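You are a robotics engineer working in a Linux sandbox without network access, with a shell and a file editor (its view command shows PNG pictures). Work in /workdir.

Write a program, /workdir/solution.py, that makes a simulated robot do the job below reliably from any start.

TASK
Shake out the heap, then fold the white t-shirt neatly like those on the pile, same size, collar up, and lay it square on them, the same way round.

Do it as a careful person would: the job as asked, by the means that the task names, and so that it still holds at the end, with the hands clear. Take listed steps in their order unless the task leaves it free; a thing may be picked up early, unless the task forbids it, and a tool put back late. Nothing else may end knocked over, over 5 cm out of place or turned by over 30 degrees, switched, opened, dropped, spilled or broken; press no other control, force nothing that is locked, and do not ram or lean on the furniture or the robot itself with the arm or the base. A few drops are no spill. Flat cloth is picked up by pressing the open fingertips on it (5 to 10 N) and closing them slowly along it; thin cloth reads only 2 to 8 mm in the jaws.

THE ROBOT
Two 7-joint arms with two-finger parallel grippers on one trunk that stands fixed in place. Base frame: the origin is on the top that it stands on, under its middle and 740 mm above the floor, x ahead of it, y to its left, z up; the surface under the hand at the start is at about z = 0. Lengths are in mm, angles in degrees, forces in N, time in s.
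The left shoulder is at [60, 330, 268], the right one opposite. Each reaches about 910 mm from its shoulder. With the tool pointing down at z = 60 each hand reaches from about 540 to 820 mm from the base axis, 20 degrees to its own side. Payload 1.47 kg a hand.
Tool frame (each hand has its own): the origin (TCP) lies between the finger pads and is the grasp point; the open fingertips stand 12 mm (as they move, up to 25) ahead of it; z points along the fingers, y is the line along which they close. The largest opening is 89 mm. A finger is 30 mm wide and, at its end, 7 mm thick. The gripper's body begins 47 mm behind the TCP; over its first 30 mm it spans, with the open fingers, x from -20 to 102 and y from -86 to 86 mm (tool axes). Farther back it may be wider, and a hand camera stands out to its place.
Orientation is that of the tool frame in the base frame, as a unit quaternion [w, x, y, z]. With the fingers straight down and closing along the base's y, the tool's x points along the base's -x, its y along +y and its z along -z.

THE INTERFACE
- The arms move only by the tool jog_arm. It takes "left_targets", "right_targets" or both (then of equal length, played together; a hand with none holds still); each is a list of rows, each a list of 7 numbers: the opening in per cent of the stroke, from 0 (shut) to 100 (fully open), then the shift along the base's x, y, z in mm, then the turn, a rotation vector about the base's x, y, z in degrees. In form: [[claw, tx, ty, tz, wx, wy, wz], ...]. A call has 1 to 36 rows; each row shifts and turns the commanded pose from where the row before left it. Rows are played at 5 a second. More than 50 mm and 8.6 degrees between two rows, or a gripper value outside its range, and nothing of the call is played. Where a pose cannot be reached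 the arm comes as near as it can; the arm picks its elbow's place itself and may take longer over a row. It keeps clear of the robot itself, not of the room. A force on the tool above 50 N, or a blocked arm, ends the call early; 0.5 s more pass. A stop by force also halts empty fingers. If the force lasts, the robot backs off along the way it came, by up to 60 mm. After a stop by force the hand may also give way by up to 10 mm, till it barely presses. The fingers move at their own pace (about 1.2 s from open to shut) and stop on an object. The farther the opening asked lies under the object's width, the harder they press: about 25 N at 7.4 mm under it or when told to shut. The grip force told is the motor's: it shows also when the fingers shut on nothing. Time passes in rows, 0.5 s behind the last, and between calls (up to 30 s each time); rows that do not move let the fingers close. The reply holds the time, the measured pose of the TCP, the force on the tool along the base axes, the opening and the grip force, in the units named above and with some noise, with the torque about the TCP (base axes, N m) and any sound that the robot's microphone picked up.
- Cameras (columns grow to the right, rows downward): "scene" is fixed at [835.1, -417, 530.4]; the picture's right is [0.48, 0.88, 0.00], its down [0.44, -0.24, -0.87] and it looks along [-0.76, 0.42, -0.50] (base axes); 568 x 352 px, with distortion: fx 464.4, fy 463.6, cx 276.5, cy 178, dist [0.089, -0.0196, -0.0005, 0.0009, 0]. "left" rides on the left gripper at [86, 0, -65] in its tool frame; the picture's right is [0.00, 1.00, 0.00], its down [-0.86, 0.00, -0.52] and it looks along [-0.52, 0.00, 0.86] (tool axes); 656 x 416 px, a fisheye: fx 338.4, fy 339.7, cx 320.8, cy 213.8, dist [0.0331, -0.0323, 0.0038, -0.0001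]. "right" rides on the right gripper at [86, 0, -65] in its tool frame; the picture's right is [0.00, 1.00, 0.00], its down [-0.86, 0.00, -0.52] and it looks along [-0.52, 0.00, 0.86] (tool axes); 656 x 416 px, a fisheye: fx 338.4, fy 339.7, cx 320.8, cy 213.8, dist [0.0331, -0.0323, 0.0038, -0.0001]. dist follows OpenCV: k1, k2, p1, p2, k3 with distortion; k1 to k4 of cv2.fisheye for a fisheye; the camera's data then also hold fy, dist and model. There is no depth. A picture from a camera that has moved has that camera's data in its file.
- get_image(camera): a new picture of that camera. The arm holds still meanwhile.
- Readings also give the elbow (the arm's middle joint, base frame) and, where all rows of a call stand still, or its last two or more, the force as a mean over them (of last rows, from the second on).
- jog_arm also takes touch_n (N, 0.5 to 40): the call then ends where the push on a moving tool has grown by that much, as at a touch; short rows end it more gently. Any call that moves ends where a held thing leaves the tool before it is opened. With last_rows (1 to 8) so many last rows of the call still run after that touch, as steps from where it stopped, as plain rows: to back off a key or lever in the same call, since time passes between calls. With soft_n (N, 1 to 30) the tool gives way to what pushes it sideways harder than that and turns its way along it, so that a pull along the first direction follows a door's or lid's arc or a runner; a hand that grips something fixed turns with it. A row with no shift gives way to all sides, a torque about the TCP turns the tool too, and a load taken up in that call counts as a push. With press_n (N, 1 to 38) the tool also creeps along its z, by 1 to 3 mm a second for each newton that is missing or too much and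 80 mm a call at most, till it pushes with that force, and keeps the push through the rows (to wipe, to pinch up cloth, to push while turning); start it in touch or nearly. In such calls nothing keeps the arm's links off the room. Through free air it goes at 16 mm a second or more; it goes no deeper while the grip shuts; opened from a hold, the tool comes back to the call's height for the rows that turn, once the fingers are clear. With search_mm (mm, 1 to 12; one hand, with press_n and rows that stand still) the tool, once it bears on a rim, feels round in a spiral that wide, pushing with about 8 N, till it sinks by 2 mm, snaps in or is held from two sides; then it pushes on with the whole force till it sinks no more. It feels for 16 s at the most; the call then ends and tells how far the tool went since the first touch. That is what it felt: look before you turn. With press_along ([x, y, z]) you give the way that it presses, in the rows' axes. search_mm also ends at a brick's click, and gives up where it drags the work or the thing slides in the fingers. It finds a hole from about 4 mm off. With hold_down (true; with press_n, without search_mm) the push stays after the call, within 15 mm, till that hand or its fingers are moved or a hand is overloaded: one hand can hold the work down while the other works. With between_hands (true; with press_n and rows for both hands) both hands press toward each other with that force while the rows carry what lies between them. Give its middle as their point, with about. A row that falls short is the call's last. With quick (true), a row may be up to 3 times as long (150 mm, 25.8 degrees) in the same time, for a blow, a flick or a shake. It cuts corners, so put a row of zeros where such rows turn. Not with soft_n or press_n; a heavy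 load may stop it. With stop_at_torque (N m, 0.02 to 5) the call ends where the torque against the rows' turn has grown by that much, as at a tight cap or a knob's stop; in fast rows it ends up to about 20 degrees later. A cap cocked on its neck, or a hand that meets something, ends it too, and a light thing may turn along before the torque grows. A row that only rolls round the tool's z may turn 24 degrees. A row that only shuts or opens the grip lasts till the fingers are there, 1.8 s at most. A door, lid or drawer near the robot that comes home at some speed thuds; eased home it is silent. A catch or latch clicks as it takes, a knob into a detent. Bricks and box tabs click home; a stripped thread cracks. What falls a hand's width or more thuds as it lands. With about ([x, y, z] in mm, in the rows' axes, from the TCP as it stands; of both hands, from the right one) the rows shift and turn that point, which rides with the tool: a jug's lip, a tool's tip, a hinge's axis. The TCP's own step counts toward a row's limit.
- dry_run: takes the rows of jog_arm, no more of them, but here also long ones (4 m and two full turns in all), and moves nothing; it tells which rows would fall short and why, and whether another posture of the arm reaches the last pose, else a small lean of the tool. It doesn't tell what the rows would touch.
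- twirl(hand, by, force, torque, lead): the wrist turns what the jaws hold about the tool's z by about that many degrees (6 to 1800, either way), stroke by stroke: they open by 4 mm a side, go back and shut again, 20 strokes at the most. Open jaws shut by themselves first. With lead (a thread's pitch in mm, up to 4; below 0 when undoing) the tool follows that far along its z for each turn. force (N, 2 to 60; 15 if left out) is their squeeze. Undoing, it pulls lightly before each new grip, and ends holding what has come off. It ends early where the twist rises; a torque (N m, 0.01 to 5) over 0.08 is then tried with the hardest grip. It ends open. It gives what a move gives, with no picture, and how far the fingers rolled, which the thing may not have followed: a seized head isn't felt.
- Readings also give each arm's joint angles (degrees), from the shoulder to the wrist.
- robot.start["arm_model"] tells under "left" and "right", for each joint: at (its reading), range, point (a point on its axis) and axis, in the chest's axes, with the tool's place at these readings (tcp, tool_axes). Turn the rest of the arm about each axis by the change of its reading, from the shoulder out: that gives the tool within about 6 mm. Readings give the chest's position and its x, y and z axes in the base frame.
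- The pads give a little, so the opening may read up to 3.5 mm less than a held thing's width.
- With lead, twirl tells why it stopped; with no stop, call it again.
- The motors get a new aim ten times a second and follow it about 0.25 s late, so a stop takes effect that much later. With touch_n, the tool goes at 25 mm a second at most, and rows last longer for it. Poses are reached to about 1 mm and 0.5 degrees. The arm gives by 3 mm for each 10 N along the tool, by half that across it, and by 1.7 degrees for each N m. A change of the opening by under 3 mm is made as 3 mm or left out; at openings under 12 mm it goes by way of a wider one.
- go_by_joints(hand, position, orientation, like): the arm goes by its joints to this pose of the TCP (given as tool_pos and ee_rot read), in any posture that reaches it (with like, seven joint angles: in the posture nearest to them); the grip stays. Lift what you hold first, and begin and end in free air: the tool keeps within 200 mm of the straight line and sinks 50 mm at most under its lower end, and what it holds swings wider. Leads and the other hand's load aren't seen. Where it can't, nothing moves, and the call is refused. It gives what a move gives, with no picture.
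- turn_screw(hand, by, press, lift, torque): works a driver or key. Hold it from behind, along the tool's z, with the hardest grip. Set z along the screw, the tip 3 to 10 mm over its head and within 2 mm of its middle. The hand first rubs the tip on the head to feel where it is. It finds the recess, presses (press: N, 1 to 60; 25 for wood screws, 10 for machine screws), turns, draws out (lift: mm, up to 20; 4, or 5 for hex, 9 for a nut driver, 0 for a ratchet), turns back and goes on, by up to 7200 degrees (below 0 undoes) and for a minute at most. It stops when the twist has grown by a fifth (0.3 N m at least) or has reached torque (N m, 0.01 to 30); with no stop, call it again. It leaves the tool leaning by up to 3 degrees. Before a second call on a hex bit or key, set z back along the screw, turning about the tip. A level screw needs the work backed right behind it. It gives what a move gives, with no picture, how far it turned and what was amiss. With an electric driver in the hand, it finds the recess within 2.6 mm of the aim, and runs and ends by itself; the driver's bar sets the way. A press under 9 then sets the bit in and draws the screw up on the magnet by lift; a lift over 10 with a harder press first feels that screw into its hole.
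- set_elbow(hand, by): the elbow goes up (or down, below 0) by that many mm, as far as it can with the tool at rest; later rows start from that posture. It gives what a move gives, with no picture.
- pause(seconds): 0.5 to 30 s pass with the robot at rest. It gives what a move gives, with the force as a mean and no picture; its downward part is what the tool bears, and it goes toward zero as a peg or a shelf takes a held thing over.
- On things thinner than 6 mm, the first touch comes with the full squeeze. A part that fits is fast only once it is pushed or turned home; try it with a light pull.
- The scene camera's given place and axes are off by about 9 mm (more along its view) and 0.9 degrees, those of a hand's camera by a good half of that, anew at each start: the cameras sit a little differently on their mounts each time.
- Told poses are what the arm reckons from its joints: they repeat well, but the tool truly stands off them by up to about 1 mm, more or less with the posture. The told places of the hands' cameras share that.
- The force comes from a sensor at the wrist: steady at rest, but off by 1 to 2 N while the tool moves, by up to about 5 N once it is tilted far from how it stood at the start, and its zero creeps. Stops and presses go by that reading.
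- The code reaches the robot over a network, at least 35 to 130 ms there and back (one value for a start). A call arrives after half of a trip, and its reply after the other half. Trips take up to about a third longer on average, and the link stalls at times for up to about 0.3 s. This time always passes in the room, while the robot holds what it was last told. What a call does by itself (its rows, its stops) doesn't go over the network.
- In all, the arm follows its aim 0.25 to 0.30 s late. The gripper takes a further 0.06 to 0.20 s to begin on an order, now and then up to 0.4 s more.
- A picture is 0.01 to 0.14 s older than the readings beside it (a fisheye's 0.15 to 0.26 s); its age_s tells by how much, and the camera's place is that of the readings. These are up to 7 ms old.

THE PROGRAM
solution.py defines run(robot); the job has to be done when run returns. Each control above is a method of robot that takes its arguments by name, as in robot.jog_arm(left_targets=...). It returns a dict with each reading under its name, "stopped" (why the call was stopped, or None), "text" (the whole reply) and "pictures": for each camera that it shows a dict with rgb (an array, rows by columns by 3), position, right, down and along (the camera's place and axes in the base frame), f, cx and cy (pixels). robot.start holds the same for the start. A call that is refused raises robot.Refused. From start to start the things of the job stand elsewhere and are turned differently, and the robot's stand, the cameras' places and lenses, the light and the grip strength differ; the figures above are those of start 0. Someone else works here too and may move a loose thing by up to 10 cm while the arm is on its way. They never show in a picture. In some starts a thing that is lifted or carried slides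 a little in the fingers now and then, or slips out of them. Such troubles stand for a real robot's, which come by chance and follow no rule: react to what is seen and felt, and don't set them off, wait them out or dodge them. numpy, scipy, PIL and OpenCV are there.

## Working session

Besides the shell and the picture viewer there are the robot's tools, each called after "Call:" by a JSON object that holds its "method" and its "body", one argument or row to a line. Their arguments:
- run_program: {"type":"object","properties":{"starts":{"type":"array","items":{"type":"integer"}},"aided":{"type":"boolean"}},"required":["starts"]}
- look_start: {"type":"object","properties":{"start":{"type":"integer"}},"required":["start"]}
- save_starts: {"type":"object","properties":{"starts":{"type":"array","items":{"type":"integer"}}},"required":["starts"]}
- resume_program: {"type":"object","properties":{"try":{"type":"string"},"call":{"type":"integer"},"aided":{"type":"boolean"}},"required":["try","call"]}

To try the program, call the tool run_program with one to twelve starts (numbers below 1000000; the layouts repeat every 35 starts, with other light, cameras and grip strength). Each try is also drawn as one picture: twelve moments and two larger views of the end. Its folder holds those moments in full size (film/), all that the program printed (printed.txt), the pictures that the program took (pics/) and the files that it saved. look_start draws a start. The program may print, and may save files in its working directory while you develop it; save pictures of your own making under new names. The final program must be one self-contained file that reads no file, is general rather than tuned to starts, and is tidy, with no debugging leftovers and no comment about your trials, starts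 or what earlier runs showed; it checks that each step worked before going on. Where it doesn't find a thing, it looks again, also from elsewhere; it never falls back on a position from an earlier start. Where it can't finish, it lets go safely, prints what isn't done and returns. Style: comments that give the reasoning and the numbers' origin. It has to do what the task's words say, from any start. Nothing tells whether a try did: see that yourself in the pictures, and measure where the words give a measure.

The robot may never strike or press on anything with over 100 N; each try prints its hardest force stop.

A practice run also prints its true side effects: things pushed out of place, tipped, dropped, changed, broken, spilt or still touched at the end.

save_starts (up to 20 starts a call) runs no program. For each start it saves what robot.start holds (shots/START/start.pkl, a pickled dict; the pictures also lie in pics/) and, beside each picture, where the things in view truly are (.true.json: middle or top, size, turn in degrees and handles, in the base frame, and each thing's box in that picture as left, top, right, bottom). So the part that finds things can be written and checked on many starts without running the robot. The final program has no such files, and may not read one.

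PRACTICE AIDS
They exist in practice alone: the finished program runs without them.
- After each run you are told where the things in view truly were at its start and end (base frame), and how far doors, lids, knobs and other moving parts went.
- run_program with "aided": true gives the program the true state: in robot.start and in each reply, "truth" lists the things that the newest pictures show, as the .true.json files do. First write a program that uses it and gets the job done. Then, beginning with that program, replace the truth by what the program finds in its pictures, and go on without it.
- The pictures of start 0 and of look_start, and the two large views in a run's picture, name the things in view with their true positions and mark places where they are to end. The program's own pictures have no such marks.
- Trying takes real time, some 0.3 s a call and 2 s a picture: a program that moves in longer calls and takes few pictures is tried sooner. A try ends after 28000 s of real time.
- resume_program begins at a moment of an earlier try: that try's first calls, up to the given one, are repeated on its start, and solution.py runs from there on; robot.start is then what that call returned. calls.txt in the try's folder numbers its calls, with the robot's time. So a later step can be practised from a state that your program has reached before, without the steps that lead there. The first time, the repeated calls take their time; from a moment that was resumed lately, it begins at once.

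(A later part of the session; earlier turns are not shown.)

```bash
cd /workdir; cat src/70_job.py | sed -n 1,330p
```

```text
# ---------------------------------------------------------------- the job
PATIENCE = 1000.0       # s; until then, a result that is not neat is done over
# Ways out for opened hands, as (run, rise). On the second, the rear finger strokes the pinch's pleat flat.
LEAVING, STROKING = ((12, 10), (20, 95)), ((30, 1), (42, 8), (45, 95))


class Job:
    def __init__(self, robot):
        self.arms = Arms(robot)
        self.room = self.eye = None
        self.misses = 0         # pinches in a row that took nothing; the next takes more
        self.mount = {hand: np.zeros(6) for hand in HANDS}

    # ------------------------------------------------------------ looking
    def shot(self, hand):
        return Shot(self.arms.picture(hand), self.arms.poses(), hand, self.mount[hand])

    def pile_in(self, shot):
        return find_pile(Map(shot, PILE_TOP, self.room.table), self.room.table)

    def views(self, *places):
        """Shots from those of the places (arguments of `view`) that the arm can get to."""
        for place in places:
            with suppress(Trouble):
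                yield self.view(*place)

    def survey(self):
        """Finds the table, what stands on it and round it, and the true place of one hand's camera."""
        self.arms.take_view_posture()
        shots = {hand: self.shot(hand) for hand in HANDS}
        self.room = self.arms.room = Room(list(shots.values()))
        pile = self.pile_in(shots["left"]) or self.pile_in(shots["right"])
        for self.eye in HANDS:
            y = SHOULDER[self.eye][1]
            pile = pile or next(filter(None, map(self.pile_in, self.views([[330, y]], [[400, y / 2], 520]))), None)
        if not pile:
            raise GiveUp("the pile is not to be seen")
        self.room.set_pile(pile)
        # The hand nearer to the pile will take the shirt there, and its camera does the looking.
        self.eye = pile.hand
        if not self.calibrate(shots[self.eye]):
            self.calibrate(self.look_at_pile())
        # Leaning back, the camera sees the table's rear edge.
        back = list(islice(self.views([[330, 0], 500, -8], [[360, SHOULDER[self.eye][1] / 3], 500, -8]), 1))
        shot = self.view([300, 0])
        self.room = self.arms.room = Room([shot, *back, shots[self.eye].remounted(self.mount[self.eye])])
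        self.room.set_pile(self.pile_in(shot) or pile)

    def hold_eye(self, pose):
        """Takes the eye's hand to a pose and the other arm as far from it as it goes; tells if it can."""
        pose = eased(self.eye, pose, self.room)
        options = [{self.eye: pose, OTHER[self.eye]: rest} for rest in rests(OTHER[self.eye], self.room)]
        gaps = [clearance({hand: np.array([poses[hand]] * 2) for hand in HANDS}, self.room).min() for poses in options]
        for poses, gap in zip(options, gaps):
            if gap > max(SAFE_GAP, min(max(gaps), AMPLE_GAP) - 5):
                self.arms.travel(poses)
                if self.arms.claw[self.eye] < 100:      # wide open, the fingers hide least
                    self.arms.set_claws([self.eye], 100)
                return True
        return False

    def view(self, point, height=630, lean=25):
        """A shot from over this point; leaning by 31 degrees, the camera would look straight down."""
        if not self.hold_eye([*point, height, 180, lean, 0]):
            raise Trouble("the arms cannot get into place for a look")
        return self.shot(self.eye)

    def calibrate(self, first):
        """Fits the eye's mount to the pile's print, seen in this shot and more; tells if it could."""
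        hand, side = self.eye, -np.sign(SHOULDER[self.eye][1])
        ink = (self.pile_in(first) or self.room.pile).ink
        out = heading(hand, ink)
        sightings = [(first, print_dots(first, ink))]
        # Views near and far, with the hand turned both ways and the print in different parts
        # of the picture: (turn, height, shift toward the middle, shift outward, lean).
        for turn, height, inward, outward, lean in ((90, 400, 240, 0, 25), (90, 150, 120, 0, 0),
                                                    (-45, 150, 0, 0, 0), (-90, 380, 0, 80, 0)):
            point = ink + inward * way(out + 90 * side) + outward * way(out)
            if self.hold_eye([*point, height, heading(hand, point) + 180 + side * turn, *(lean * way(out))]):
                shot = self.shot(hand)
                sightings.append((shot, print_dots(shot, ink)))
        count = max(len(dots) for _, dots in sightings)
        sightings = [(shot, dots) for shot, dots in sightings if len(dots) == count]
        mount = camera_mount(sightings) if count > 1 and len(sightings) > 2 else None
        say('calib', len(sightings), count, FITS and np.round(FITS[-1].x[:7], 1).tolist(), FITS and float(np.abs(FITS[-1].fun).max()))
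        if mount is not None:
            self.mount[hand] = mount
        return mount is not None

    def note_pile(self, shot, least=0.0):
        """Updates the pile's place, if the shot shows it bare and at least this far from the known one."""
        known, pile = self.room.pile, self.pile_in(shot)
        if pile and abs(pile.light - known.light) < 0.12 and abs(pile.width / known.width - 1) < 0.05 \
                and abs(pile.length / known.length - 1) < 0.05:
            moved = norm(pile.corners() - known.corners()).max()
            if moved >= least:
                self.room.set_pile(pile)
            if moved > 20:
                self.room.places = self.room.landings = None

    def look(self, height=6):
        """The shirt as it lies now; if it is not all in view, from other places too."""
        cloth = None
        points = [[300, 0], [330, -200], [330, 200]]
        for point in points:
            shot = self.view(point)
            self.note_pile(shot, 12)
            with suppress(Trouble):
                cloth = Cloth(Map(shot, height, self.room.table), self.room)
                if cloth.whole or point is not points[0]:
                    return cloth
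                points[1] = np.clip(cloth.middle - [40, 0], [240, -230], [400, 230])
        if cloth:
            return cloth
        raise GiveUp("the white shirt is not to be seen")

    def look_at_pile(self):
        return self.view(self.room.pile.frame.origin - [30, 0], 480)

    # ------------------------------------------------------------ handling
    def pinch(self, plan, gape=44, least=1.0):
        """Sets the plan's hands on the cloth, this wide open (mm), and gathers at least so much of it."""
        hands = list(plan.start)
        say('  pinch', float(plan.worth), *[(h[0], np.round(p).astype(int).tolist()) for h, p in plan.start.items()])
        try:
            self.arms.travel(plan.over)
            self.arms.set_claws(hands, min(gape + 8 * self.misses, 84) / STROKE * 100)
            self.arms.move([plan.start])
            press = dict(press_n=7, press_along=[0, 0, -1])
            for _ in range(3):      # each call sinks by some 25 mm
                self.arms.jog({hand: [STILL] * 7 for hand in hands}, **press)
                if all(self.arms.force(hand)[2] > 3 for hand in hands):
                    break
            for _ in range(3):      # a fold that pops out of the closing jaws ends the call
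                with suppress(Slipped):
                    self.arms.set_claws(hands, 0, **press)
                    break
        except Trouble:
            self.room.shunned += plan.start.values()
            raise
        if not all(self.arms.holds(hand, least) for hand in hands):
            self.misses += 1
            self.arms.set_claws(hands, 35)
            self.arms.rise(hands)
            raise Missed("a pinch took no cloth")
        self.misses = 0
        return hands

    def check_hold(self, hands):
        if not all(map(self.arms.holds, hands)):
            raise Slipped("the shirt slipped out of a hand")

    def carry(self, stops, step=46.0):
        try:
            self.arms.move(stops, step)
        except Trouble:
            if all(map(self.arms.holds, stops[-1])):        # not a slip, so the way is at fault
                self.room.shunned += stops[-1].values()
            raise
        self.check_hold(stops[-1])

    def let_go(self, hands, away, way_out):
        """Opens a little and leaves in the direction `away`, off the cloth's edge, by (run, rise)."""
        self.arms.set_claws(hands, 35)
        poses = self.arms.poses()
        for share in (1, 0.6, 0):       # less far, if something is in the way
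            stops = [{hand: eased(hand, poses[hand] + [*(share * run * way(away)), rise, 0, 0, 0], self.room)
                      for hand in hands} for run, rise in way_out]
            gaps = clearance(tracks_through(poses, stops), self.room)
            if gaps.min() > min(gaps[0], 0) - 8:
                break
        self.arms.move(stops)

    def set_down(self):
        """After a mishap: whatever is still held goes down on the table, and the hands open."""
        holding = [hand for hand in HANDS if self.arms.holds(hand) and self.arms.pose(hand)[2] > HOVER + 20][:1]
        self.arms.set_claws([hand for hand in HANDS if hand not in holding], 50)
        for hand in holding:
            point = GRID.reshape(-1, 2)[self.room.workable.argmax()]
            pose = eased(hand, [*point, HOVER, heading(hand, point) + 180, 0, 0], self.room)
            with suppress(Trouble):
                self.arms.travel({hand: pose, OTHER[hand]: rests(OTHER[hand], self.room)[0]})
            self.arms.set_claws([hand], 50)
        with suppress(Trouble):
            self.arms.rise(HANDS)

    def insist(self, faults):
        """Starts over for any fault, as long as there is time for that."""
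        if faults and self.arms.reading["time"] < PATIENCE:
            raise Trouble(", ".join(faults))

    def shake(self, hands, direction):
        """Quick strokes to and fro, which make folds and sleeves fall out."""
        poses = self.arms.poses()
        stroke = max((np.array([*(length * way(direction)), 0, 0, 0, 0]) for length in (70, -70)),
                     key=lambda shift: min(SAFE_GAP, clearance(
                         tracks_through(poses, [{hand: poses[hand] + shift for hand in hands}]), self.room).min()))
        self.arms.jog({hand: [stroke, STILL, -stroke, STILL] * 2 for hand in hands}, quick=True)
        self.check_hold(hands)

    def stretch(self, hands, longest):
        """Parts the hands until the cloth between them is taut (it gives about 0.1 N a mm)."""
        line = self.arms.pose(hands[0])[:2] - self.arms.pose(hands[1])[:2]
        span, line = norm(line), unit(line)
        while span < longest - 6:
            pull = (self.arms.force(hands[1]) - self.arms.force(hands[0]))[:2] @ line / 2
            if pull > 1.8:
                return span - 6
            step = min(16 if pull < 0.8 else 8, (longest - span) / 2)
            poses = self.arms.poses()
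            self.carry([{hand: eased(hand, poses[hand] + [*(side * step * line), 0, 0, 0, 0], self.room)
                         for hand, side in zip(hands, (1, -1))}])
            span += 2 * step
        return span

    def lay(self, plan, frame):
        """Lifts the shirt, stretches it if two hands hold it, shakes it and lays it down."""
        say('lay to', frame.origin, frame.angle)
        hands = self.pinch(plan)
        self.carry(plan.stops[:LIFTED])
        down = plan.stops[LIFTED:]
        if len(hands) == 2:
            line = down[-1]["left"][:2] - down[-1]["right"][:2]
            short = np.array([*((norm(line) - self.stretch(hands, norm(line))) * unit(line)), 0, 0, 0, 0])
            say('  span', float(norm(line) - norm(short)))
            # The hands share what the cloth is shorter than planned; evenly, if there is room for that.
            ways = [[{hand: eased(hand, stop[hand] + share * short, self.room) for hand, share in zip(HANDS, (-left, 1 - left))}
                     for stop in down] for left in (0.5, 0.25, 0.75, 0, 1)]
            down = max(ways, key=lambda stops: min(0, clearance(tracks_through(self.arms.poses(), stops), self.room).min()))
        self.shake(hands, frame.angle)
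        self.carry(down)
        self.let_go(hands, frame.angle, STROKING)
        return frame

    def handle(self, plan, gape, least=1.0, way_out=LEAVING):
        """Pinches, follows a plan, and leaves in the direction of its last move."""
        if not plan:
            raise Trouble("the arms cannot do the next step where the shirt lies")
        hands = self.pinch(plan, gape, least)
        if plan.swing:
            self.carry(plan.stops[:4], 38)
            self.carry(plan.stops[4:4 + plan.swing], 140)
        self.carry(plan.stops[4 + plan.swing if plan.swing else 0:], 38)
        self.let_go(hands, angle_of(sum(plan.stops[-1][hand] - plan.stops[-3][hand] for hand in hands)), way_out)

    def plan_ahead(self, folding=False):
        """Works out, backward from the pile, where the steps before can take place."""
        room = self.room
        if not room.landings:
            room.stations = stations(room)
            room.landings = landings(room)
        if folding and room.landings and not room.places:
            room.places = folding_places(room)
        if not room.landings or folding and not room.places:
            raise GiveUp("there is no room to fold the shirt and take it to the pile")

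    # ------------------------------------------------------------ shaking out
    def draw_out(self, spots):
        """Lifts the shirt by one tip, shakes it and draws it out; what hung lowest then trails."""
        hang = 550      # from a hem corner to the far sleeve
        frames = layings([(0, 0), (0, 60 - hang), (0, 10 - hang)], oblong(90, 120, 400),
                         [(-60, -hang - 50), (60, -hang - 50)], self.room)
        for spot in spots:
            hands = [hand for hand in HANDS if plan_for({hand: (spot, [])}, self.room)]
            found = best_laying(frames[:80], lambda frame: best_of(
                dragging_plan(hand, spot, hang, frame, self.room) for hand in hands))
            if found:
                return self.lay(*found)
        raise GiveUp("no part of the shirt can be reached")

    def spread(self, cloth, tips):
        """Lays the shirt from two of its tips, stretched; gives the frame, or None if it cannot."""
        hang = 370      # under the line between two corners
        spots = [cloth.spot(tip) for tip in tips]
        pairs = hand_orders(spots, self.room)
        for span in (540, 480):     # the diagonal; failing room for that, from sleeve to sleeve
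            frames = layings([(span / 2 - 15, 0), (15 - span / 2, 0), (150, 20 - hang), (-150, 20 - hang)],
                             oblong(160, 30, hang), curtain(hang), self.room)
            found = best_laying(frames, lambda frame: best_of(
                laying_plan(pair, span, hang, frame, self.room) for pair in pairs), 12)
            if found:
                return self.lay(*found)
        return None

    def can_fold(self, shirt):
        """Whether the shirt lies nearly as well for what follows as in the best place."""
        self.plan_ahead(folding=True)
        ease = ease_of_folding(shirt, self.room)
        say('  ease', float(ease), 'best', float(self.room.places[0][0]))
        return ease > self.room.places[0][0] - 45

    def lay_by_hem(self, cloth, shirt, face_up):
        """Lays the shirt out by its hem, face down if its face is known. Gives the frame, or
        None if it cannot, and whether the face is up afterwards."""
        self.plan_ahead(folding=True)
        task = (cloth.hem_spots(shirt), shirt.angle, face_up, self.room.places, self.room)
        found = hem_laying(*task)
        say('hem', shirt.origin, shirt.angle, 'face_up', face_up, 'ink', len(cloth.ink), 'direct', bool(found), len(self.room.places))
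        found = found or hem_shifting(*task)
        if not found:
            return None, None
        plan, frame, turns = found
        say('  turns', turns)
        self.lay(plan, frame)
        return frame, None if face_up is None else face_up != turns

    def shake_out(self):
        """Gets the shirt to lie flat and face down where it can be folded.

        What hangs lowest from one tip is a corner, and what hangs lowest from that is the
        corner opposite. Held by those two, a third corner hangs lowest; with the farther of
        the two it makes the pair of sleeves or of hem corners. Laid from the sleeves, the hem
        shows, and laid from the hem, the shirt lies flat."""
        laid, face_up, done, self.misses = None, None, [], 0
        while len(done) < 16 and self.misses < 6:
            cloth = self.look()
            shirt, likeness = find_hem(cloth, laid)
            say('state', float(likeness), done)
            if likeness > 0.86 and cloth.lies_flat(shirt):
                face_up = len(cloth.ink) > 40
                if not face_up and self.can_fold(shirt):
                    return shirt
            with suppress(Missed):
                step, frame = "hem", None
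                if likeness > 0.86 and done[-6:] != ["hem"] * 6 and self.misses < 3:
                    frame, face_up = self.lay_by_hem(cloth, shirt, face_up)
                if not frame:
                    face_up = None
```

```bash
cd /workdir; cat src/70_job.py | sed -n 331,500p; cat src/80_run.py; cat src/50_arms.py
```

```text
                    step, frame = self.unfold(cloth, laid, done)
                laid = frame
                done.append(step)
        raise Trouble("the shirt does not come to lie flat")

    def unfold(self, cloth, laid, done):
        """Spreads the shirt or draws it out, as the last laying allows; gives which, and the frame."""
        tips = []
        if laid:
            tips.append(cloth.farthest(laid.angle + 180))
            ends = [cloth.farthest(laid.angle + turn) for turn in ((0,) if done[-1] == "draw" else (70, -70))]
            other = max(ends, key=lambda end: norm(end - tips[0]))
            say('  tips', float(norm(tips[0] - other)))
            corners = done[-1] != "draw" or norm(tips[0] - other) > 480 or done[-3:] == ["draw"] * 3
            if corners and "draw" in done[-6:] and done[-3:] != ["spread"] * 3 and self.misses < 2:
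                frame = self.spread(cloth, [tips[0], other])
                if frame:
                    return "spread", frame
        spots = cloth.spots_on_pile() + [cloth.spot(tip) for tip in tips + cloth.tips()]
        skipped = self.misses // 2 % len(spots)
        return "draw", self.draw_out(spots[skipped:] + spots[:skipped])

    # ------------------------------------------------------------ folding
    def persist(self, step, shirt, height):
        """Looks and does a step, again if a pinch takes nothing; someone may have moved the shirt."""
        for _ in range(3):
            with suppress(Missed):
                return step(self.look(height), shirt)
        raise Trouble("the fingers get no hold of the shirt")

    def half_width(self):
        """Of the shirt with its sides folded in; the steps that follow widen it a little."""
        return (self.room.pile.width - 2) / 2

    def fold_side(self, cloth, shirt, side, line):
        """Folds in a side with its sleeve, about the line |u| = `line`."""
        u, v = shirt.of(cloth.edge)
        sleeve = np.clip(v[np.argmax(np.where(v > 260, side * u + 0.1 * v, -np.inf))] - 12, 335, 385)
        corner = cloth.ends(shirt, side * (cloth.side(shirt, side, [40]) - 25))[0][0] + 20
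        tip, edge = cloth.side(shirt, side, [sleeve, corner]) - [10, 6]
        say('flap', side, np.array([tip, sleeve, edge, corner]), line)
        # Closing the fingers draws the whole shirt toward them, by 7 mm at the sleeve and 16 at the hem.
        # Where the hands have no room at the very tips, they take the cloth farther in.
        plans = ((flap_plan(shirt, side, [(min(tip, most), sleeve), (edge, corner + up)], line + np.array([7, 16]),
                            self.room), cost) for most, up, cost in ((250, 0, 0), (210, 0, 15), (190, 25, 25)))
        self.handle(best_of(costing(plan, cost) for plan, cost in plans), 44)
        return shirt

    def fold_first_side(self, cloth, shirt):
        hem = cloth.along_sides(shirt, (1, -1), 250)[0]
        return self.fold_side(cloth, Frame(hem.origin, angle_of(cloth.neck(hem) - hem.origin)), 1, self.half_width())

    def fold_second_side(self, cloth, shirt):
        """Parallel to the first; where that is off, width and collar share the error."""
        edge, strays = cloth.along_sides(shirt, (1,), 430)
        shirt = Frame(edge.at(-self.half_width(), 0), edge.angle)
        neck = shirt.of(cloth.neck(shirt))[0]
        say('one flap: stray', float(np.ptp(strays)), 'neck', float(neck), 'other side', cloth.side(shirt, -1, [40, 240]))
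        if np.ptp(strays) > 25 or abs(neck) > 25 or not abs(cloth.side(shirt, -1, [40])[0] - HALF_BODY) < 35:
            raise Trouble("the first side is not folded in straight")
        return self.fold_side(cloth, shirt, -1, self.half_width() - neck / 4)

    def fold_hem(self, cloth, shirt):
        """Turns the hem's half over onto the collar's, which is limp and would not stay smooth."""
        pile = self.room.pile
        shirt, edges = cloth.along_sides(shirt, (1, -1), 430)
        widths, (neck, length) = edges[0] - edges[1], shirt.of(cloth.neck(shirt))
        say('strip', widths[::3], 'neck', float(neck), 'len', float(length))
        if widths.max() > pile.width + 45 or abs(length - SHIRT_LENGTH) > 35:
            raise Trouble("the second side is not folded in")
        if widths.max() > pile.width + 26 or np.median(widths) < pile.width - 22 or abs(neck) > 20:
            self.insist(["the sides are not folded in evenly"])
        across = edges[:, 0] + [-17, 17]
        places = list(zip(across, cloth.ends(shirt, across)[0] + 17))
        self.handle(halving_plan(shirt, places, length + OVERSHOOT, self.room), 58, 2.95)
        return shirt

    def roll_over(self, cloth, shirt):
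        """Brings front and collar to the top. A pinch that reads under 4 mm has not all layers."""
        folded = Folded(cloth, shirt.angle)
        if abs(folded.length - SHIRT_LENGTH / 2) > 50:
            raise Trouble("the hem is not folded over")
        self.plan_ahead()
        self.handle(best_rolling(folded, self.room), 44, 4, ((12, 6), (25, 8), (28, 95)))
        return Frame(folded.frame.origin, folded.frame.angle + 180)

    # ------------------------------------------------------------ stacking
    def carry_folded(self, plan, folded):
        """A pinch that reads under 6.3 mm mostly has only one half, and the shirt would unfold."""
        self.handle(plan, folded.gape, 6.3 - 0.5 * self.misses, STROKING)

    def stack(self, cloth, shirt):
        """Carries the shirt onto the pile; first to a better place, if the arms need that."""
        for may_stage in (True, True, False):
            folded = Folded(cloth, shirt.angle)
            self.insist(folded.faults(self.room.pile, 6))
            folded.find_holds(5 * self.misses)
            self.note_pile(self.look_at_pile())
            self.plan_ahead()
            direct = stacking_plan(folded, self.room)
            staged, station = staging_plan(folded, self.room) if may_stage else (None, None)
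            plan = best_of([direct, staged])
            say('stack', direct and float(direct.worth), plan and float(plan.worth))
            self.carry_folded(plan, folded)
            if plan is direct:
                return
            cloth, shirt.angle = self.look(16), station.angle

    def square_up(self):
        """Looks at the shirt on the pile and lays it anew if it is off; gives what is still amiss."""
        pile = self.room.pile
        for tries_left in (2, 1, 0):
            shot = self.look_at_pile()
            under, cloth = (Cloth(Map(shot, PILE_TOP + rise, self.room.table), self.room, True) for rise in (0, 14))
            frame = pile_under(under.view, under.mask, pile)
            if frame is not pile.frame:
                say('pile was', pile.frame.origin, pile.frame.angle, 'now', frame.origin, frame.angle)
                pile.frame, self.room.landings = frame, None
                self.room.set_pile(pile)
            folded = Folded(cloth, pile.frame.angle)
            faults, off = folded.faults(pile), folded.off_edges(pile)
            if not tries_left or faults or off < 21:
                break
            self.plan_ahead()
            folded.find_holds(5 * self.misses)
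            plan = stacking_plan(folded, self.room)
            if not plan:
                break
            with suppress(Missed):
                self.carry_folded(plan, folded)
        return faults + ["it does not lie square on the pile"] * int(off > 23)

    def attempt(self):
        """The whole job, from any state of the shirt; gives what is still amiss."""
        shirt = self.shake_out()
        # Each step checks the one before; the outline lies higher with each fold.
        for step, height in ((self.fold_first_side, 6), (self.fold_second_side, 8), (self.fold_hem, 10),
                             (self.roll_over, 16), (self.stack, 16)):
            shirt = self.persist(step, shirt, height)
        faults = self.square_up()
        self.insist(faults)
        return faults


def run(robot):
    job = Job(robot)
    try:
        job.survey()
        for attempts_left in range(9, -1, -1):
            try:
                faults = job.attempt()
                print("Not done well: " + ", ".join(faults) if faults else "The shirt lies folded on the pile.")
                return
            except (Trouble, robot.Refused, ValueError) as trouble:      # ValueError: a fit to an outline failed
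                if not attempts_left or job.arms.reading["time"] > PATIENCE + 300:
                    raise GiveUp(trouble) from None
                print(f"Starting over: {trouble}")
                say('TROUBLE', __import__('traceback').format_exc()[-500:])
                job.set_down()
    except (GiveUp, Trouble, robot.Refused) as reason:
        say('STOP', __import__('traceback').format_exc()[-500:])
        if job.room and job.room.pile:
            with suppress(Trouble, robot.Refused):
                job.set_down()
        print(f"Not done: the shirt is not folded on the pile ({reason}).")


# ---------------------------------------------------------------- moving
VIEW = {"left": np.array([340.0, 190, 630, 180, 28, 0]), "right": np.array([340.0, -190, 630, 180, 28, 0])}
STILL = [0.0] * 6
STROKE = 89.0       # mm between the open fingers
FREE_AIR = 55.0     # a TCP this high has its fingertips over spread cloth


class Arms:
    """Plays planned poses as rows and keeps the newest readings."""

    def __init__(self, robot):
        self.robot, self.reading, self.room = robot, dict(robot.start), None
        self.claw = {hand: 100.0 for hand in HANDS}
        self.chains = {hand: Chain(hand, robot.start["arm_model"][hand]) for hand in HANDS}

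    def call(self, control, **arguments):
        reply = getattr(self.robot, control)(**arguments)
        self.reading.update(reply)
        return reply

    def pose(self, hand):
        return pose_of(hand, np.array(self.reading[hand + "_tool_pos"], float),
                       Rotation.from_quat(np.roll(self.reading[hand + "_ee_rot"], -1)))

    def poses(self):
        return {hand: self.pose(hand) for hand in HANDS}

    def angles(self, hand):
        return np.array(self.reading[hand + "_joint angles"], float)

    def force(self, hand):
        return np.array(self.reading[hand + "_contact_force"], float)

    def holds(self, hand, least=1.0):
        """Pinched cloth reads 2 to 8 mm, a bunch of it a little more."""
        return self.claw[hand] == 0 and least < self.reading[hand + "_width"] < 20

    def picture(self, hand):
        return self.call("get_image", camera=hand)["pictures"][hand]

    def jog(self, steps, **options):
        """Plays {hand: rows without the claw}."""
        for first in range(0, len(next(iter(steps.values()))), 36):
            targets = {hand + "_targets": [[float(k) for k in (self.claw[hand], *row)]
                                           for row in rows[first:first + 36]]
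                       for hand, rows in steps.items()}
            reply = self.call("jog_arm", **targets, **options)
            if "left the tool" in (reply["stopped"] or ""):
                raise Slipped("the shirt slipped out of a hand")
            if reply["stopped"] or "out of reach" in reply["text"]:
                raise Trouble(f"a move ended early ({reply['stopped'] or 'out of reach'})")

    def set_claws(self, hands, claw, **options):
        self.claw.update({hand: claw for hand in hands})
        self.jog({hand: [STILL] for hand in hands}, **options)

    def move(self, stops, step=46.0):
        """Goes through the stops by rows, halting to reset the elbows before they stray into anything.

        That takes free air, so the way back up from a low end is looked at as well."""
        moving, start, least, quick = list(stops[-1]), self.poses(), 0, step > 50
        rows = len(tracks_through(start, stops, step)[moving[0]]) - 1
        back_up = {hand: eased(hand, [*pose[:2], max(pose[2], HOVER), *pose[3:]], self.room) for hand, pose in stops[-1].items()}
        tracks = tracks_through(start, [*stops, back_up], step)
        while rows:
            wanted = np.minimum(clearance(tracks, self.room), 15) - 10
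            if least:
                self.reset_elbows(tracks, wanted)
            gaps = clearance(tracks, self.room, self.postures(tracks))
            tight = np.flatnonzero(gaps < wanted)
            halts = [k for k in range(least, 1 if quick else rows) if all(tracks[hand][k, 2] > FREE_AIR for hand in moving)]
            count = max((k for k in halts if k < tight[0]), default=halts[0]) if halts and len(tight) else rows
            rows, least = rows - count, 2
            if gaps[:count + 1].min() < min(gaps[0], 0) - 20:
                raise Trouble("an arm would touch something")
            steps = {}
            for hand in moving:
                track, tracks[hand] = tracks[hand][:count + 1], tracks[hand][count:]
                steps[hand] = [[*(tcp_at(b) - tcp_at(a)), *(rotation(b) * rotation(a).inv()).as_rotvec(degrees=True)]
                               for a, b in zip(track, track[1:])]
            self.jog(steps, quick=quick)

    def postures(self, tracks):
        return {hand: self.chains[hand].follow(self.angles(hand), tracks[hand]) for hand in HANDS}

    def reset_elbows(self, tracks, wanted):
        """Swings the elbows to where the coming rows, most of all the next ones, get the wanted gaps."""
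        def lack(postures):
            return np.maximum(wanted - clearance(tracks, self.room, postures), 0) @ 0.85 ** np.arange(len(wanted))

        for hand in HANDS:
            chain, pose, postures = self.chains[hand], self.pose(hand), self.postures(tracks)
            lacks = {}
            for third in (0, -12, 12, -24, 24):
                angles = chain.angles_for(pose, third)
                swing, posture = chain.sweep(self.angles(hand), angles)
                lacks[third] = (lack({**postures, hand: chain.follow(angles, tracks[hand])})
                                - 2 * min(room_for(hand, swing, self.room, posture)[0].min(), 0))
            if pose[2] > FREE_AIR and min(lacks.values()) < 0.7 * lack(postures):
                with suppress(self.robot.Refused):
                    self.go_by_joints(hand, pose, min(lacks, key=lacks.get))

    def go_by_joints(self, hand, pose, third=0.0):
        reply = self.call("go_by_joints", hand=hand, position=tcp_at(pose).tolist(),
                          orientation=np.roll(rotation(pose).as_quat(), 1).tolist(),
                          like=self.chains[hand].angles_for(pose, third).tolist())
        if reply["stopped"]:
            raise Trouble(f"a move ended early ({reply['stopped']})")

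    def travel(self, goal):
        """Takes the hands through free air to {hand: pose}, where their elbows are on top."""
        refused = []
        for attempt in range(6):
            moves = route(self.chains, {hand: self.angles(hand) for hand in HANDS}, self.poses(), goal,
                          self.room, refused)
            try:
                for hand, pose in moves or []:
                    self.go_by_joints(hand, pose)
                if moves is not None:
                    return
            except self.robot.Refused:
                refused.append(np.append(self.pose(hand), pose))
            if moves is None or attempt % 2:
                self.back_off()
        raise Trouble("no clear way for the arms")

    def back_off(self):
        """Shifts each hand a little, level or upward, to where its arm has the most room."""
        shifts = np.array([[*(80 * way(a)), rise, 0, 0, 0] for a in range(0, 360, 30) for rise in (0, 60)])
        for hand in HANDS:
            poses = self.poses()
            ends = poses[hand] + shifts
            gaps = [clearance({**{other: pose[None] for other, pose in poses.items()},
                               hand: np.linspace(poses[hand], end, 4)}, self.room) for end in ends]
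            best = np.argmax([gap[1:].min() + gap[-1] for gap in gaps])
            if gaps[best][0] < min(gaps[best][-1], 60):
                with suppress(Trouble):
                    self.move([{hand: ends[best]}])

    def rise(self, hands):
        """Takes those of the hands that are low straight up, clear of the cloth."""
        low = {hand: pose for hand, pose in self.poses().items() if hand in hands and pose[2] < HOVER + 20}
        if low:
            self.move([{hand: eased(hand, [*pose[:2], max(pose[2] + 60, HOVER), *pose[3:]], self.room)
                        for hand, pose in low.items()}])

    def take_view_posture(self):
        """The arms start with the last joint at its end; this puts it in mid range."""
        for order in (HANDS, HANDS[::-1]):
            with suppress(self.robot.Refused):
                for hand in order:
                    self.go_by_joints(hand, VIEW[hand])
                return
        raise GiveUp("the arms cannot be raised for a look at the table")
```

```bash
cd /workdir; cat src/45_plans.py
```

```text
# ---------------------------------------------------------------- planning
FINGER = 25.0           # the shut fingertips stand this far under the TCP
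PINCH_HEIGHT = 42.0     # of the TCP over flat cloth, before it feels down to it
HOVER = 130.0           # of the TCP while an empty hand passes over cloth
SAFE_GAP = 5.0          # the balls are fuller than the links, so a small gap between them will do
LEAST_GAP = -3.0        # and where there is no other way, they may overlap by this much
AMPLE_GAP = 25.0        # more room than this is not sought
# The tilts that a hand may have while it pinches, and afterwards.
TILTS = [(0, 0), *((side * first, side * later) for side in (1, -1) for first, later in ((14, 14), (14, 28), (28, 28)))]

# A place to pinch: the direction along which the jaws close, the height of what the cloth
# lies on, by how many degrees the closing direction may be off, and by how many the hand
# leans so that the finger on that side is the lower one.
Spot = namedtuple("Spot", "point closing ground skews dip", defaults=(0.0, (0, -25, 25), 0))
# `over` and `start` hold a pose for each hand: before it goes down to the cloth, and after.
# `swing` is the number of stops, from the fifth on, that have to be played in one row each.
Plan = namedtuple("Plan", "worth over start stops swing", defaults=(0,))


def rests(hand, room):
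    """High poses out of the other arm's way, on several headings from the shoulder."""
    side = np.sign(SHOULDER[hand][1])
    poses = np.array([[*(SHOULDER[hand][:2] + 320 * way(side * a)), 520, 180 + side * a, *(5 * way(side * a))]
                      for a in (0, -15, 20, 45, -35, 70)])
    return poses[room_for(hand, poses, room)[0] > SAFE_GAP]


def detours(hand, begin, goal, room):
    """Poses by way of which a hand may go: on the straight line, and above or inward of its ends."""
    poses = [*np.linspace(begin, goal, 4)[1:3]]
    for pose in (begin, goal):
        poses += [[*pose[:2], max(pose[2], 330), *pose[3:]],
                  [*(pose[:2] + [400, 0]) / 2, max(pose[2], 200), pose[3], 0, 0]]
    poses = eased(hand, poses, room)
    return poses[room_for(hand, poses, room)[0] > 0]


def route(chains, angles, begin, goal, room, refused):
    """Moves by the joints, [(hand, pose)], that take the hands in turn from their poses to their
    goals, if need be by way of detours and rests. An A* search; gives None without a way."""
    poses = {hand: [begin[hand], goal[hand], *rests(hand, room), *detours(hand, begin[hand], goal[hand], room)]
             for hand in HANDS}
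    places = {hand: [angles[hand]] + [chains[hand].angles_for(pose) for pose in poses[hand][1:]] for hand in HANDS}
    there = {hand: np.abs(goal[hand] - begin[hand]).max() < 3 for hand in HANDS}

    def seconds(hand, a, b):
        return 0 if a == b or there[hand] and (a, b) == (0, 1) else 1 + np.abs(places[hand][a] - places[hand][b]).max() / 50

    @cache
    def swept(hand, a, b):
        track, posture = chains[hand].sweep(places[hand][a], places[hand][b])
        gaps, balls = room_for(hand, track, room, posture)
        # go_by_joints would seek another way if this one strayed 200 mm or sank by 50.
        strays = norm(track[:, :3] - np.linspace(track[0, :3], track[-1, :3], len(track)))
        lowest = min(track[0, 2], track[-1, 2])
        return np.minimum.reduce([gaps, 190 - strays, track[:, 2] - max(lowest - 45, min(lowest, HOVER) - 20)]), balls

    queue, seen = [(0, 0, (0, 0), ())], set()
    while queue:
        _, cost, state, moves = heappop(queue)
        if not any(seconds(hand, k, 1) for hand, k in zip(HANDS, state)):
            return [(hand, poses[hand][k]) for hand, k in moves]
        if state not in seen:
            seen.add(state)
            for side, hand in enumerate(HANDS):
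                standing = swept(OTHER[hand], state[1 - side], state[1 - side])[1][:1]
                for k in range(1, len(poses[hand])):
                    gaps, balls = swept(hand, state[side], k)
                    gaps = np.minimum(gaps, between(balls, standing))
                    lack = min(AMPLE_GAP, gaps[0], gaps[-1] if k == 1 else np.inf) - gaps.min()
                    ends = np.append(poses[hand][state[side]], poses[hand][k])
                    if gaps.min() > min(0, gaps[0]) - 12 and all(norm(ends - other) > 10 for other in refused):
                        after = (k, state[1]) if side == 0 else (state[0], k)
                        spent = cost + seconds(hand, state[side], k) + (max(lack, 0) / 8) ** 2
                        left = sum(seconds(other, j, 1) for other, j in zip(HANDS, after))
                        heappush(queue, (spent + left, spent, after, (*moves, (hand, k))))
    return None


def ways_for(hand, spot, path, aside, room, tilts, skews):
    """The ways in which a hand can pinch a spot and follow a path: costs and stops for each.

    A hand may tilt about its line of closing, since both fingertips then still touch. A path's
    rows are poses, with the yaw counted from the pinch's, and the share of tilt and dip that stays."""
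    options = np.reshape([(skew, *tilt, yaw) for skew in skews for tilt in tilts
                          for yaw in yaws_for(hand, spot.point, spot.closing + skew)], (-1, 4))
    rows = np.array([[*(spot.point + aside), spot.ground + HOVER, 0, 0, 0, 1],
                     [*spot.point, spot.ground + PINCH_HEIGHT, 0, 0, 0, 1], *path], float)
    skew, first, later, yaw = options.T[..., None]
    tilt, closing = np.where(np.arange(len(rows)) < 2, first, later), spot.closing + skew + rows[:, 3]
    stops = np.repeat(rows[None, :, :6], len(options), 0)
    stops[..., 3] += yaw
    stops[..., 4:] += rows[:, 6:] * (tilt[..., None] * way(closing + 90) - spot.dip * way(closing))
    costs = np.abs(options - [0, 0, 0, 180 + heading(hand, spot.point)]) @ [0.3, 0, 0.4, 0.02]
    costs += np.maximum(np.abs(first[:, 0]) - 14, 0)        # more tilted, only a corner of each finger takes cloth
    clear = room_for(hand, stops[:, 1], room)[0] > LEAST_GAP
    wanted, costs = stops[clear], costs[clear]
    stops = eased(hand, wanted, room)
    stops[:, 1] = wanted[:, 1]
    # Any other lean twists the cloth in the fingers.
    costs += 0.15 * norm(stops - wanted).max(1) + 0.3 * np.maximum(norm(stops[..., 4:]).max(1) - 35, 0)
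    for pose in room.shunned:
        costs += 20 * (norm(stops - pose).min(1) < 20)
    return costs, stops


def plan_for(tasks, room):
    """The best plan for {hand: (spot, path)}, or None. A hand without a task gets out of the way."""
    count = 2 + len(next(iter(tasks.values()))[1])
    rows = np.linspace(0, count - 1, 4 * count - 3)
    blend = np.maximum(0, 1 - np.abs(rows[:, None] - np.arange(count)))     # from stops to rows
    best = None
    for plain in (True, False):         # upright hands first; most often they will do
        ways = []
        for hand in HANDS:
            if hand in tasks:
                spot, path = tasks[hand]
                # go_by_joints does not take the hands as near to each other as rows do.
                aside = spot.point - np.mean([other.point for other, _ in tasks.values()], 0)
                aside = 15 * unit(aside) * (norm(aside) < 120)
                costs, stops = ways_for(hand, spot, path, aside, room, *((TILTS[:1], (0,)) if plain else (TILTS, spot.skews)))
            else:
                stops = np.repeat(rests(hand, room)[:, None], count, 1)
                costs = 0.1 * np.arange(len(stops))
            gaps, balls = room_for(hand, blend @ stops, room)
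            gaps = gaps.min(1) if hand in tasks else np.full(len(stops), AMPLE_GAP)
            clear = gaps > LEAST_GAP
            ways.append((costs[clear], stops[clear], gaps[clear], balls[clear].astype(np.float32)))
            if not clear.any():
                break
        else:
            costs, stops, gaps, balls = zip(*ways)
            gap = np.minimum(between(balls[0][:, None], balls[1][None]).min(-1) - 4, np.minimum.outer(*gaps))
            worth = np.interp(gap, [LEAST_GAP, SAFE_GAP, AMPLE_GAP], [-20, SAFE_GAP, AMPLE_GAP], -np.inf) - np.add.outer(*costs)
            chosen = np.unravel_index(worth.argmax(), worth.shape)
            if worth[chosen] > (best.worth if best else -np.inf):
                poses = {hand: options[k] for hand, options, k in zip(HANDS, stops, chosen)}
                best = Plan(worth[chosen], {hand: poses[hand][0] for hand in HANDS},
                            {hand: poses[hand][1] for hand in tasks},
                            [{hand: poses[hand][k] for hand in tasks} for k in range(2, count)])
        if best and best.worth > 10:
            break
    return best


def best_of(plans):
    return max((plan for plan in plans if plan), key=lambda plan: plan.worth, default=None)


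def costing(plan, cost):
    return plan and plan._replace(worth=plan.worth - cost)


def best_laying(frames, planner, count=6):
    """Weighs room for the cloth against room for the arms; gives (plan, frame) or None."""
    tried = ((spare, planner(frame), frame) for spare, frame in frames)
    found = list(islice((item for item in tried if item[1]), count))
    return max(found, key=lambda item: 0.5 * min(item[0], 25) + item[1].worth)[1:] if found else None


def oblong(half_width, near, far):
    return [(half_width, -near), (half_width, -far), (-half_width, -far), (-half_width, -near)]


def layings(pinched, lying, hanging, room):
    """Where cloth may be laid, the roomiest first: [(room in mm, frame)].

    A frame's origin is where the hands end and its v the way they drag. In it are given the
    points to be pinched next, the cloth's outline, and where it hangs before it touches."""
    origins = GRID[::8, ::8][room.workable[::8, ::8] > -10]
    # Points so close together that no corner of the pile fits between them.
    lying = [*np.concatenate([np.linspace(a, b, int(norm(b - a) / 50) + 1, endpoint=False)
                              for a, b in zip(np.array(lying), np.roll(lying, 1, 0))]), np.mean(lying, 0)]
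    found = []
    for angle in range(0, 360, 10):
        turned = Frame([0, 0], angle)
        spare = np.min([weight * sample(layer, origins[:, None] + turned.at(*np.transpose(points))).min(1)
                        for layer, points, weight in ((room.workable, pinched, 1), (room.free, lying, 1),
                                                      (room.airy, hanging, 2))], 0)
        chosen = []
        for k in np.argsort(-spare)[:150]:
            if spare[k] > -25 and len(chosen) < 6 and all(norm(origins[k] - origins[j]) > 30 for j in chosen):
                chosen.append(k)
        found += [(spare[k], Frame(origins[k], angle)) for k in chosen]
    return sorted(found, key=lambda item: -item[0])


def descent(hang, run_up=50.0):
    """(v, height) of the hands that lay hanging cloth down, ending at v = 0.

    Going forward as far as down lays the cloth without slack. The start is flatter, so that
    the lower end is already dragged as it touches and cannot tuck under."""
    top = hang + FINGER
    return [(-hang - run_up, top + 10 + run_up / 2), (-hang + 60, top - 45), (-0.45 * hang, 0.47 * hang + FINGER),
            (-45, 65), (0, FINGER + 6)]


HEM_SPAN = 2 * HALF_BODY - 32       # between the hands, when they hold the hem's corners
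HEM_OUT = 18.0  # the hem comes to lie this far beyond where the hands end
LIFTED = 3      # so many stops of a laying bring the cloth to where it hangs ready


def lifting(begin, frame, hang, ground=0.0):
    """(point, share of the turn, height) of the stops that lift cloth from a ground this high
    and lay it along a frame."""
    (first, top), *down = descent(hang)
    ready = frame.at(0, first)
    return [(begin, 0, ground + 150), ((begin + ready) / 2, 0.5, max(0.8 * top, min(top, 330))), (ready, 1, top),
            *((frame.at(0, v), 1, height) for v, height in down)]


def two_handed(spots, frame, side, stages, room):
    """Takes two spots, the left hand's first, and ends with that hand on this side of the frame.

    The hands turn with the line between them, so nothing twists. A stage is (that line's middle,
    share of the turn, height, its length, how far the hands lean ahead, share of their tilt)."""
    # The arms cannot cross, so the line from the right hand to the left one stays within
    # 125 degrees of +y.
    before, after = (wrap(angle - 90) for angle in (angle_of(spots[0].point - spots[1].point), frame.angle + 90 * side))
    if max(abs(before), abs(after)) > 125:
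        return None
    turn = after - before
    return plan_for({hand: (spot, [[*(middle + half * span * way(90 + before + share * turn)), height, share * turn,
                                    *(-lean * frame.along), tilt] for middle, share, height, span, lean, tilt in stages])
                     for hand, spot, half in zip(HANDS, spots, (0.5, -0.5))}, room)


def laying_plan(spots, span, hang, frame, room, sides=(1, -1)):
    """Lifts the cloth by two spots, stretches it to a span and lays it along a frame."""
    left, right = (spot.point for spot in spots)
    stages = lifting((left + right) / 2, frame, hang)
    stages = [(middle, share, height, apart, 0, 1 - share)
              for part, apart in ((stages[:LIFTED], min(norm(left - right), span)), (stages[LIFTED - 1:], span))
              for middle, share, height in part]
    return best_of(two_handed(spots, frame, side, stages, room) for side in sides)


def dragging_plan(hand, spot, hang, frame, room):
    """Lifts the cloth by one spot and draws it out along the frame, the pinched tip ahead."""
    stages = lifting(spot.point, frame, hang, spot.ground)
    turn = wrap(frame.angle - spot.closing, 180)
    return plan_for({hand: (spot, [[*point, height, share * turn, 0, 0, 1 - share]
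                                   for point, share, height in stages])}, room)


def turning_plan(spots, landings, room, lean=20):
    """Two hands turn an edge over, in an arc about the line midway to where it lands."""
    paths = []
    for spot, landing in zip(spots, landings):
        move = landing - spot.point
        paths.append([[*(spot.point + share * move), FINGER + 8 + rise * norm(move) / 2, 0,
                       *(-tilt * lean * unit(move)), 1]
                      for share, rise, tilt in ((0.03, 0.2, 0), (0.2, 0.6, 0), (0.5, 0.8, 0.3),
                                                (0.8, 0.5, 0.7), (1, 0.06, 1))])
    return best_of(plan_for(dict(zip(hands, zip(spots, paths))), room) for hands in (HANDS, HANDS[::-1]))


def flap_plan(shirt, side, places, folds, room):
    """Folds one side in. `places` are the (|u|, v) to pinch, `folds` the |u| of the fold there."""
    return turning_plan([Spot(shirt.at(side * u, v), shirt.angle + 90) for u, v in places],
                        [shirt.at(side * (2 * fold - u), v) for (u, v), fold in zip(places, folds)], room)


def halving_plan(shirt, places, reach, room):
    """Folds the hem's half over. `places` are the (u, v) to pinch; they land at `reach` - v, and a
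    little farther apart, so that the hem does not sag."""
    return turning_plan([Spot(shirt.at(u, v), shirt.angle + 180, 0, (0, -20, 20), 10) for u, v in places],
                        [shirt.at(u + 4 * np.sign(u), reach - v) for u, v in places], room)


def ease_of_folding(shirt, room):
    """The worth of the hardest of the steps that follow, for a shirt that lies in this frame."""
    def plans():
        yield halving_plan(shirt, [(-83, 7), (83, 7)], SHIRT_LENGTH + OVERSHOOT, room)
        for side in (1, -1):
            yield flap_plan(shirt, side, [(200, 360), (HALF_BODY - 8, 20)], (107, 116), room)
        yield best_rolling(Packet(Frame(shirt.at(0, 360), shirt.angle), length=246, reach=260), room)

    worths = [plan.worth for plan in takewhile(bool, plans())]
    return min(worths) if len(worths) == 4 else -np.inf


def folding_places(room):
    """Where the shirt can be laid out by its hem and then be folded, the best first:
    [(worth, frame of that laying, the sides of it on which the left hand can be)]."""
    places = []
    pinched = [(side * u, -v) for side in (1, -1) for u, v in ((HALF_BODY - 8, 20), (200, 360))]
    for spare, frame in layings(np.add(pinched, [0, HEM_OUT]), SHIRT * [1, -1] + [0, HEM_OUT], curtain(SHIRT_LENGTH), room):
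        if sum(frame.angle == other.angle for _, other, _ in places) < 2 and len(places) < 24:
            corners = hem_at(frame)
            sides = [side for side in (1, -1)
                     if laying_plan(corners[::side], HEM_SPAN, SHIRT_LENGTH, frame, room, [side])]
            ease = ease_of_folding(Frame(frame.at(0, HEM_OUT), frame.angle + 180), room) if sides else -np.inf
            if ease > -np.inf:
                places.append((ease + 0.4 * min(spare, 25), frame, sides))
    return sorted(places, key=lambda place: -place[0])


def hem_at(frame):
    """The spots at the hem's corners, once the hem is laid in this frame."""
    return [Spot(frame.at(side * HEM_SPAN / 2, 0), frame.angle) for side in (1, -1)]


def curtain(hang):
    """Where the shirt hangs between two hands before it is laid."""
    return [(u, descent(hang)[0][0]) for u in np.linspace(-170, 170, 5)]


def hand_orders(spots, room):
    """The orders (left, right) in which the two hands can take two spots."""
    return [pair for pair in (spots, spots[::-1])
            if plan_for({hand: (spot, []) for hand, spot in zip(HANDS, pair)}, room)]


def same_face_side(pair, body):
    """The side of a laying's frame on which the left hand keeps the same face up.

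    `body` is the direction in which the cloth now extends from the pair of spots."""
    return int(np.sign(wrap(body - angle_of(pair[0].point - pair[1].point))))


def hem_laying(spots, body, turn_over, places, room):
    """The best (plan, frame, whether it turns the shirt over) that lays the shirt out for folding.

    `turn_over` is true, false, or None if it may be either."""
    found = []
    pairs = hand_orders(spots, room)
    for worth, frame, sides in places:
        for pair, side in product(pairs, sides):
            turns = side != same_face_side(pair, body)
            plan = turn_over in (None, turns) and laying_plan(pair, HEM_SPAN, SHIRT_LENGTH, frame, room, [side])
            if plan:
                found.append((worth + 0.3 * plan.worth, (plan, frame, turns)))
        if len(found) > 2:
            break
    return max(found, key=lambda item: item[0])[1] if found else None


def hem_shifting(spots, body, turn_over, places, room):
    """Like hem_laying, but a laying of the lower part only, from which hem_laying can go on.

    As the arms cannot cross, turning the shirt over mostly needs the hands to swap corners."""
    hang = 280      # enough for the hem to be recognized again
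    pairs = hand_orders(spots, room)
    frames = layings([(-160, 0), (160, 0)], oblong(170, 100, 220), curtain(hang), room)
    for _, frame in sorted(frames, key=lambda item: abs(wrap(item[1].angle - 90, 180)) + 0.2 * abs(item[1].origin[1])
                           - min(item[0], 30)):
        for pair, side in product(pairs, (1, -1)):
            plan = laying_plan(pair, HEM_SPAN, hang, frame, room, [side])
            turns = side != same_face_side(pair, body)
            left_to_turn = None if turn_over is None else turn_over != turns
            if plan and hem_laying(hem_at(frame), frame.angle + 180, left_to_turn, places, room):
                return plan, frame, turns
    return None


# The shirt once it is folded: its frame (at its middle, v toward the collar), its size, the v of
# the inner fingers that take its open end, and how wide (mm) the jaws are open for that. The
# sizes given here serve for plans made ahead.
Packet = namedtuple("Packet", "frame width length reach holds gape", defaults=(206.0, 236.0, 250.0, (62.0, 62.0), 60.0))
OVERSHOOT = 12.0     # the hem is laid this far beyond the collar; rolling over takes it back
GRIP_IN = 18.0      # from a side of the folded shirt to the middle of the fingers at its corner
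# Hanging, the folded shirt curves so that its fold lands 40 mm beyond the hands. These strokes,
# one a row, match its period of 0.8 s and swing the fold out to 100 mm.
UNSWUNG, SWING = 40, (35, 70, 35, 0)


def corners_of(packet):
    return packet.frame.at(np.array([-1, 1, 1, -1]) * packet.width / 2, np.array([-1, -1, 1, 1]) * packet.length / 2)


def rolling_plan(packet, back, room):
    """Turns the folded shirt over by its fold: drags it back this far, then leads the fold over
    the open end. Gives the plan and the shirt afterwards.

    The open end just brushes the table as it flips. With more of it lying there, that would
    be tucked under; hanging free, the folded-in sides would open."""
    frame, fold = packet.frame, 13 - packet.length / 2
    spots = [Spot(frame.at(side * (packet.width / 2 - GRIP_IN), fold), frame.angle + 180, 6, (0, -12, 12), 10) for side in (1, -1)]
    high = packet.reach
    arc = [(back - 30, 80, 0), (0, high - 80, 0), (100, high - 30, 5), (170, high - 15, 15), (240, high - 30, 20),
           (high + 120, 90, 25), (high + 170, 41, 25)]
    arc = [(v - back, height, lean) for v, height, lean in arc]
    rolled = Packet(Frame(frame.at(0, fold + arc[-1][0] - 95), frame.angle + 180))
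    if sample(room.free, [*corners_of(rolled), *(corners_of(packet)[:2] - back * frame.along)]).min() < 0:
        return None, rolled
    paths = [[[*(spot.point + v * frame.along), height, 0, *(-lean * frame.along), 1] for v, height, lean in arc]
             for spot in spots]
    return best_of(plan_for(dict(zip(hands, zip(spots, paths))), room) for hands in (HANDS, HANDS[::-1])), rolled


def best_rolling(packet, room):
    """The roll that does best, counting the way to the pile from where it ends."""
    plans = []
    for back in (210, 290, 140):
        plan, rolled = rolling_plan(packet, back, room)
        if plan and all(plan.worth > other.worth for other in plans):
            onward = stacking_plan(rolled, room) or staging_plan(rolled, room, 6)[0]
            plans += [plan._replace(worth=min(plan.worth, onward.worth))] if onward else []
    return best_of(plans)


def carrying_plan(packet, goal, room, onto=0.0, throw=15):
    """Lifts the folded shirt by the corners of its open end and lays it in another frame.

    So both ends of each folded-in side are held, and it hangs as a closed pouch. The outer
    fingers dip to the table, or they would pass over the lowest layers. The hands stay `throw`
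    short of where the fold is to lie."""
    frame, half = packet.frame, packet.width / 2 - GRIP_IN
    points = frame.at([half, -half], np.array(packet.holds) + packet.gape / 2)
    ground = PILE_TOP * (sample(room.off_pile, points).min() < 10)
    spots = [Spot(point, frame.angle, ground + 6, (0, -10, 10), 4 if ground else 12) for point in points]
    hang = packet.length / 2 + np.mean(packet.holds)
    span, top = norm(points[0] - points[1]) + 2, hang + 40
    # (distance from the fold, height, lean). Going down, the hands keep the shirt taut, and at
    # last they tip back, so that the collar does not curl under.
    laying = [(throw, top, 0), *((throw + stroke, top, 0) for stroke in SWING if throw > UNSWUNG),
              (max(throw, 0.37 * hang), hang - 40, 0), (max(throw + 30, 0.68 * hang), hang - 70, 0),
              (hang - 22, 60, -10), (hang - 2, 28, -25), (hang, 8, -30)]
    laying = [(goal.at(0, out - packet.length / 2 - 3), 1, onto + FINGER + height, span, tipped, 1)
              for out, height, tipped in laying]
    begin, high = points.mean(0) - 15 * frame.along, max(ground, onto) + FINGER + top - 20
    # The way bows out round the nearer shoulder; close to that, its elbow would go far back.
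    shoulder = SHOULDER[room.pile.hand][:2]
    (near, first), (far, last) = ((norm(end - shoulder), angle_of(end - shoulder)) for end in (begin, laying[0][0]))
    stages = [(shoulder + (near + share * (far - near)) * way(first + share * (last - first)), share, high, span, 0, 1)
              for share in (0, 1 / 3, 2 / 3)] + laying
    askew = Frame(goal.origin, goal.angle + angle_of(points[0] - points[1]) - frame.angle - 90)    # as the corners are
    plan = best_of(two_handed(spots[::side], askew, side, stages, room) for side in (1, -1))
    return plan and plan._replace(swing=len(SWING) + 2 if throw > UNSWUNG else 0)


def stations(room):
    """Where the folded shirt may be put down on its way, about as the pile lies; the best first."""
    outline = corners_of(Packet(Frame([0, -90], 90)))
    frames = layings(outline[2:], outline, [(0, -200)], room)
    frames.sort(key=lambda item: 0.3 * abs(wrap(item[1].angle - room.pile.frame.angle))
                + 0.05 * abs(item[1].origin[1]) - min(item[0], 50))
    chosen = {}
    for _, frame in frames:     # one for each direction
        chosen.setdefault(frame.angle, Frame(frame.at(0, -90), frame.angle))
    return list(chosen.values())


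def landings(room):
    """The best ways to lay the shirt on the pile: [(cost, frame, throw)].

    Where the farther hand barely reaches, the shirt is swung out and laid a little nearer to it."""
    pile, far = room.pile.frame, SHOULDER[OTHER[room.pile.hand]][:2]
    options = [(1.5 * shift + cost, Frame(pile.origin + shift * unit(far - pile.origin), pile.angle), throw)
               for shift, (throw, cost) in product((0, 6, 12), ((15, 0), (38, 4), (65, 10), (90, 16), (110, 26)))]
    # Nearly level, a hand reaches 920 mm at the most.
    options = [(cost, frame, throw) for cost, frame, throw in sorted(options, key=lambda option: option[0])
               if norm(frame.at([-85, 85], throw - 118) - far).min() < 920]
    for start in room.stations[:8]:
        found = []
        for option in options:
            if all(option[0] < AMPLE_GAP - 20 - worth for worth, _ in found) or len(found) < 3:
                plan = carrying_plan(Packet(start), option[1], room, PILE_TOP + 10, option[2])
                found += [(plan.worth - option[0], option)] if plan else []
        if found:
            return [option for _, option in sorted(found, key=lambda item: -item[0])[:3]]
    return []


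def stacking_plan(packet, room):
    return best_of(costing(carrying_plan(packet, frame, room, PILE_TOP + 10, throw), cost - room.landings[0][0])
                   for cost, frame, throw in room.landings)


def staging_plan(packet, room, tries=40):
    """Carries the shirt to a place on the table from which it gets to the pile; that second pinch
    counts as much as no room at all for an arm."""
    for frame in room.stations[:tries]:
        plan = carrying_plan(packet, frame, room)
        onward = plan and stacking_plan(Packet(frame), room)
        if onward:
            return plan._replace(worth=min(plan.worth, onward.worth) - AMPLE_GAP), frame
    return None, None
```

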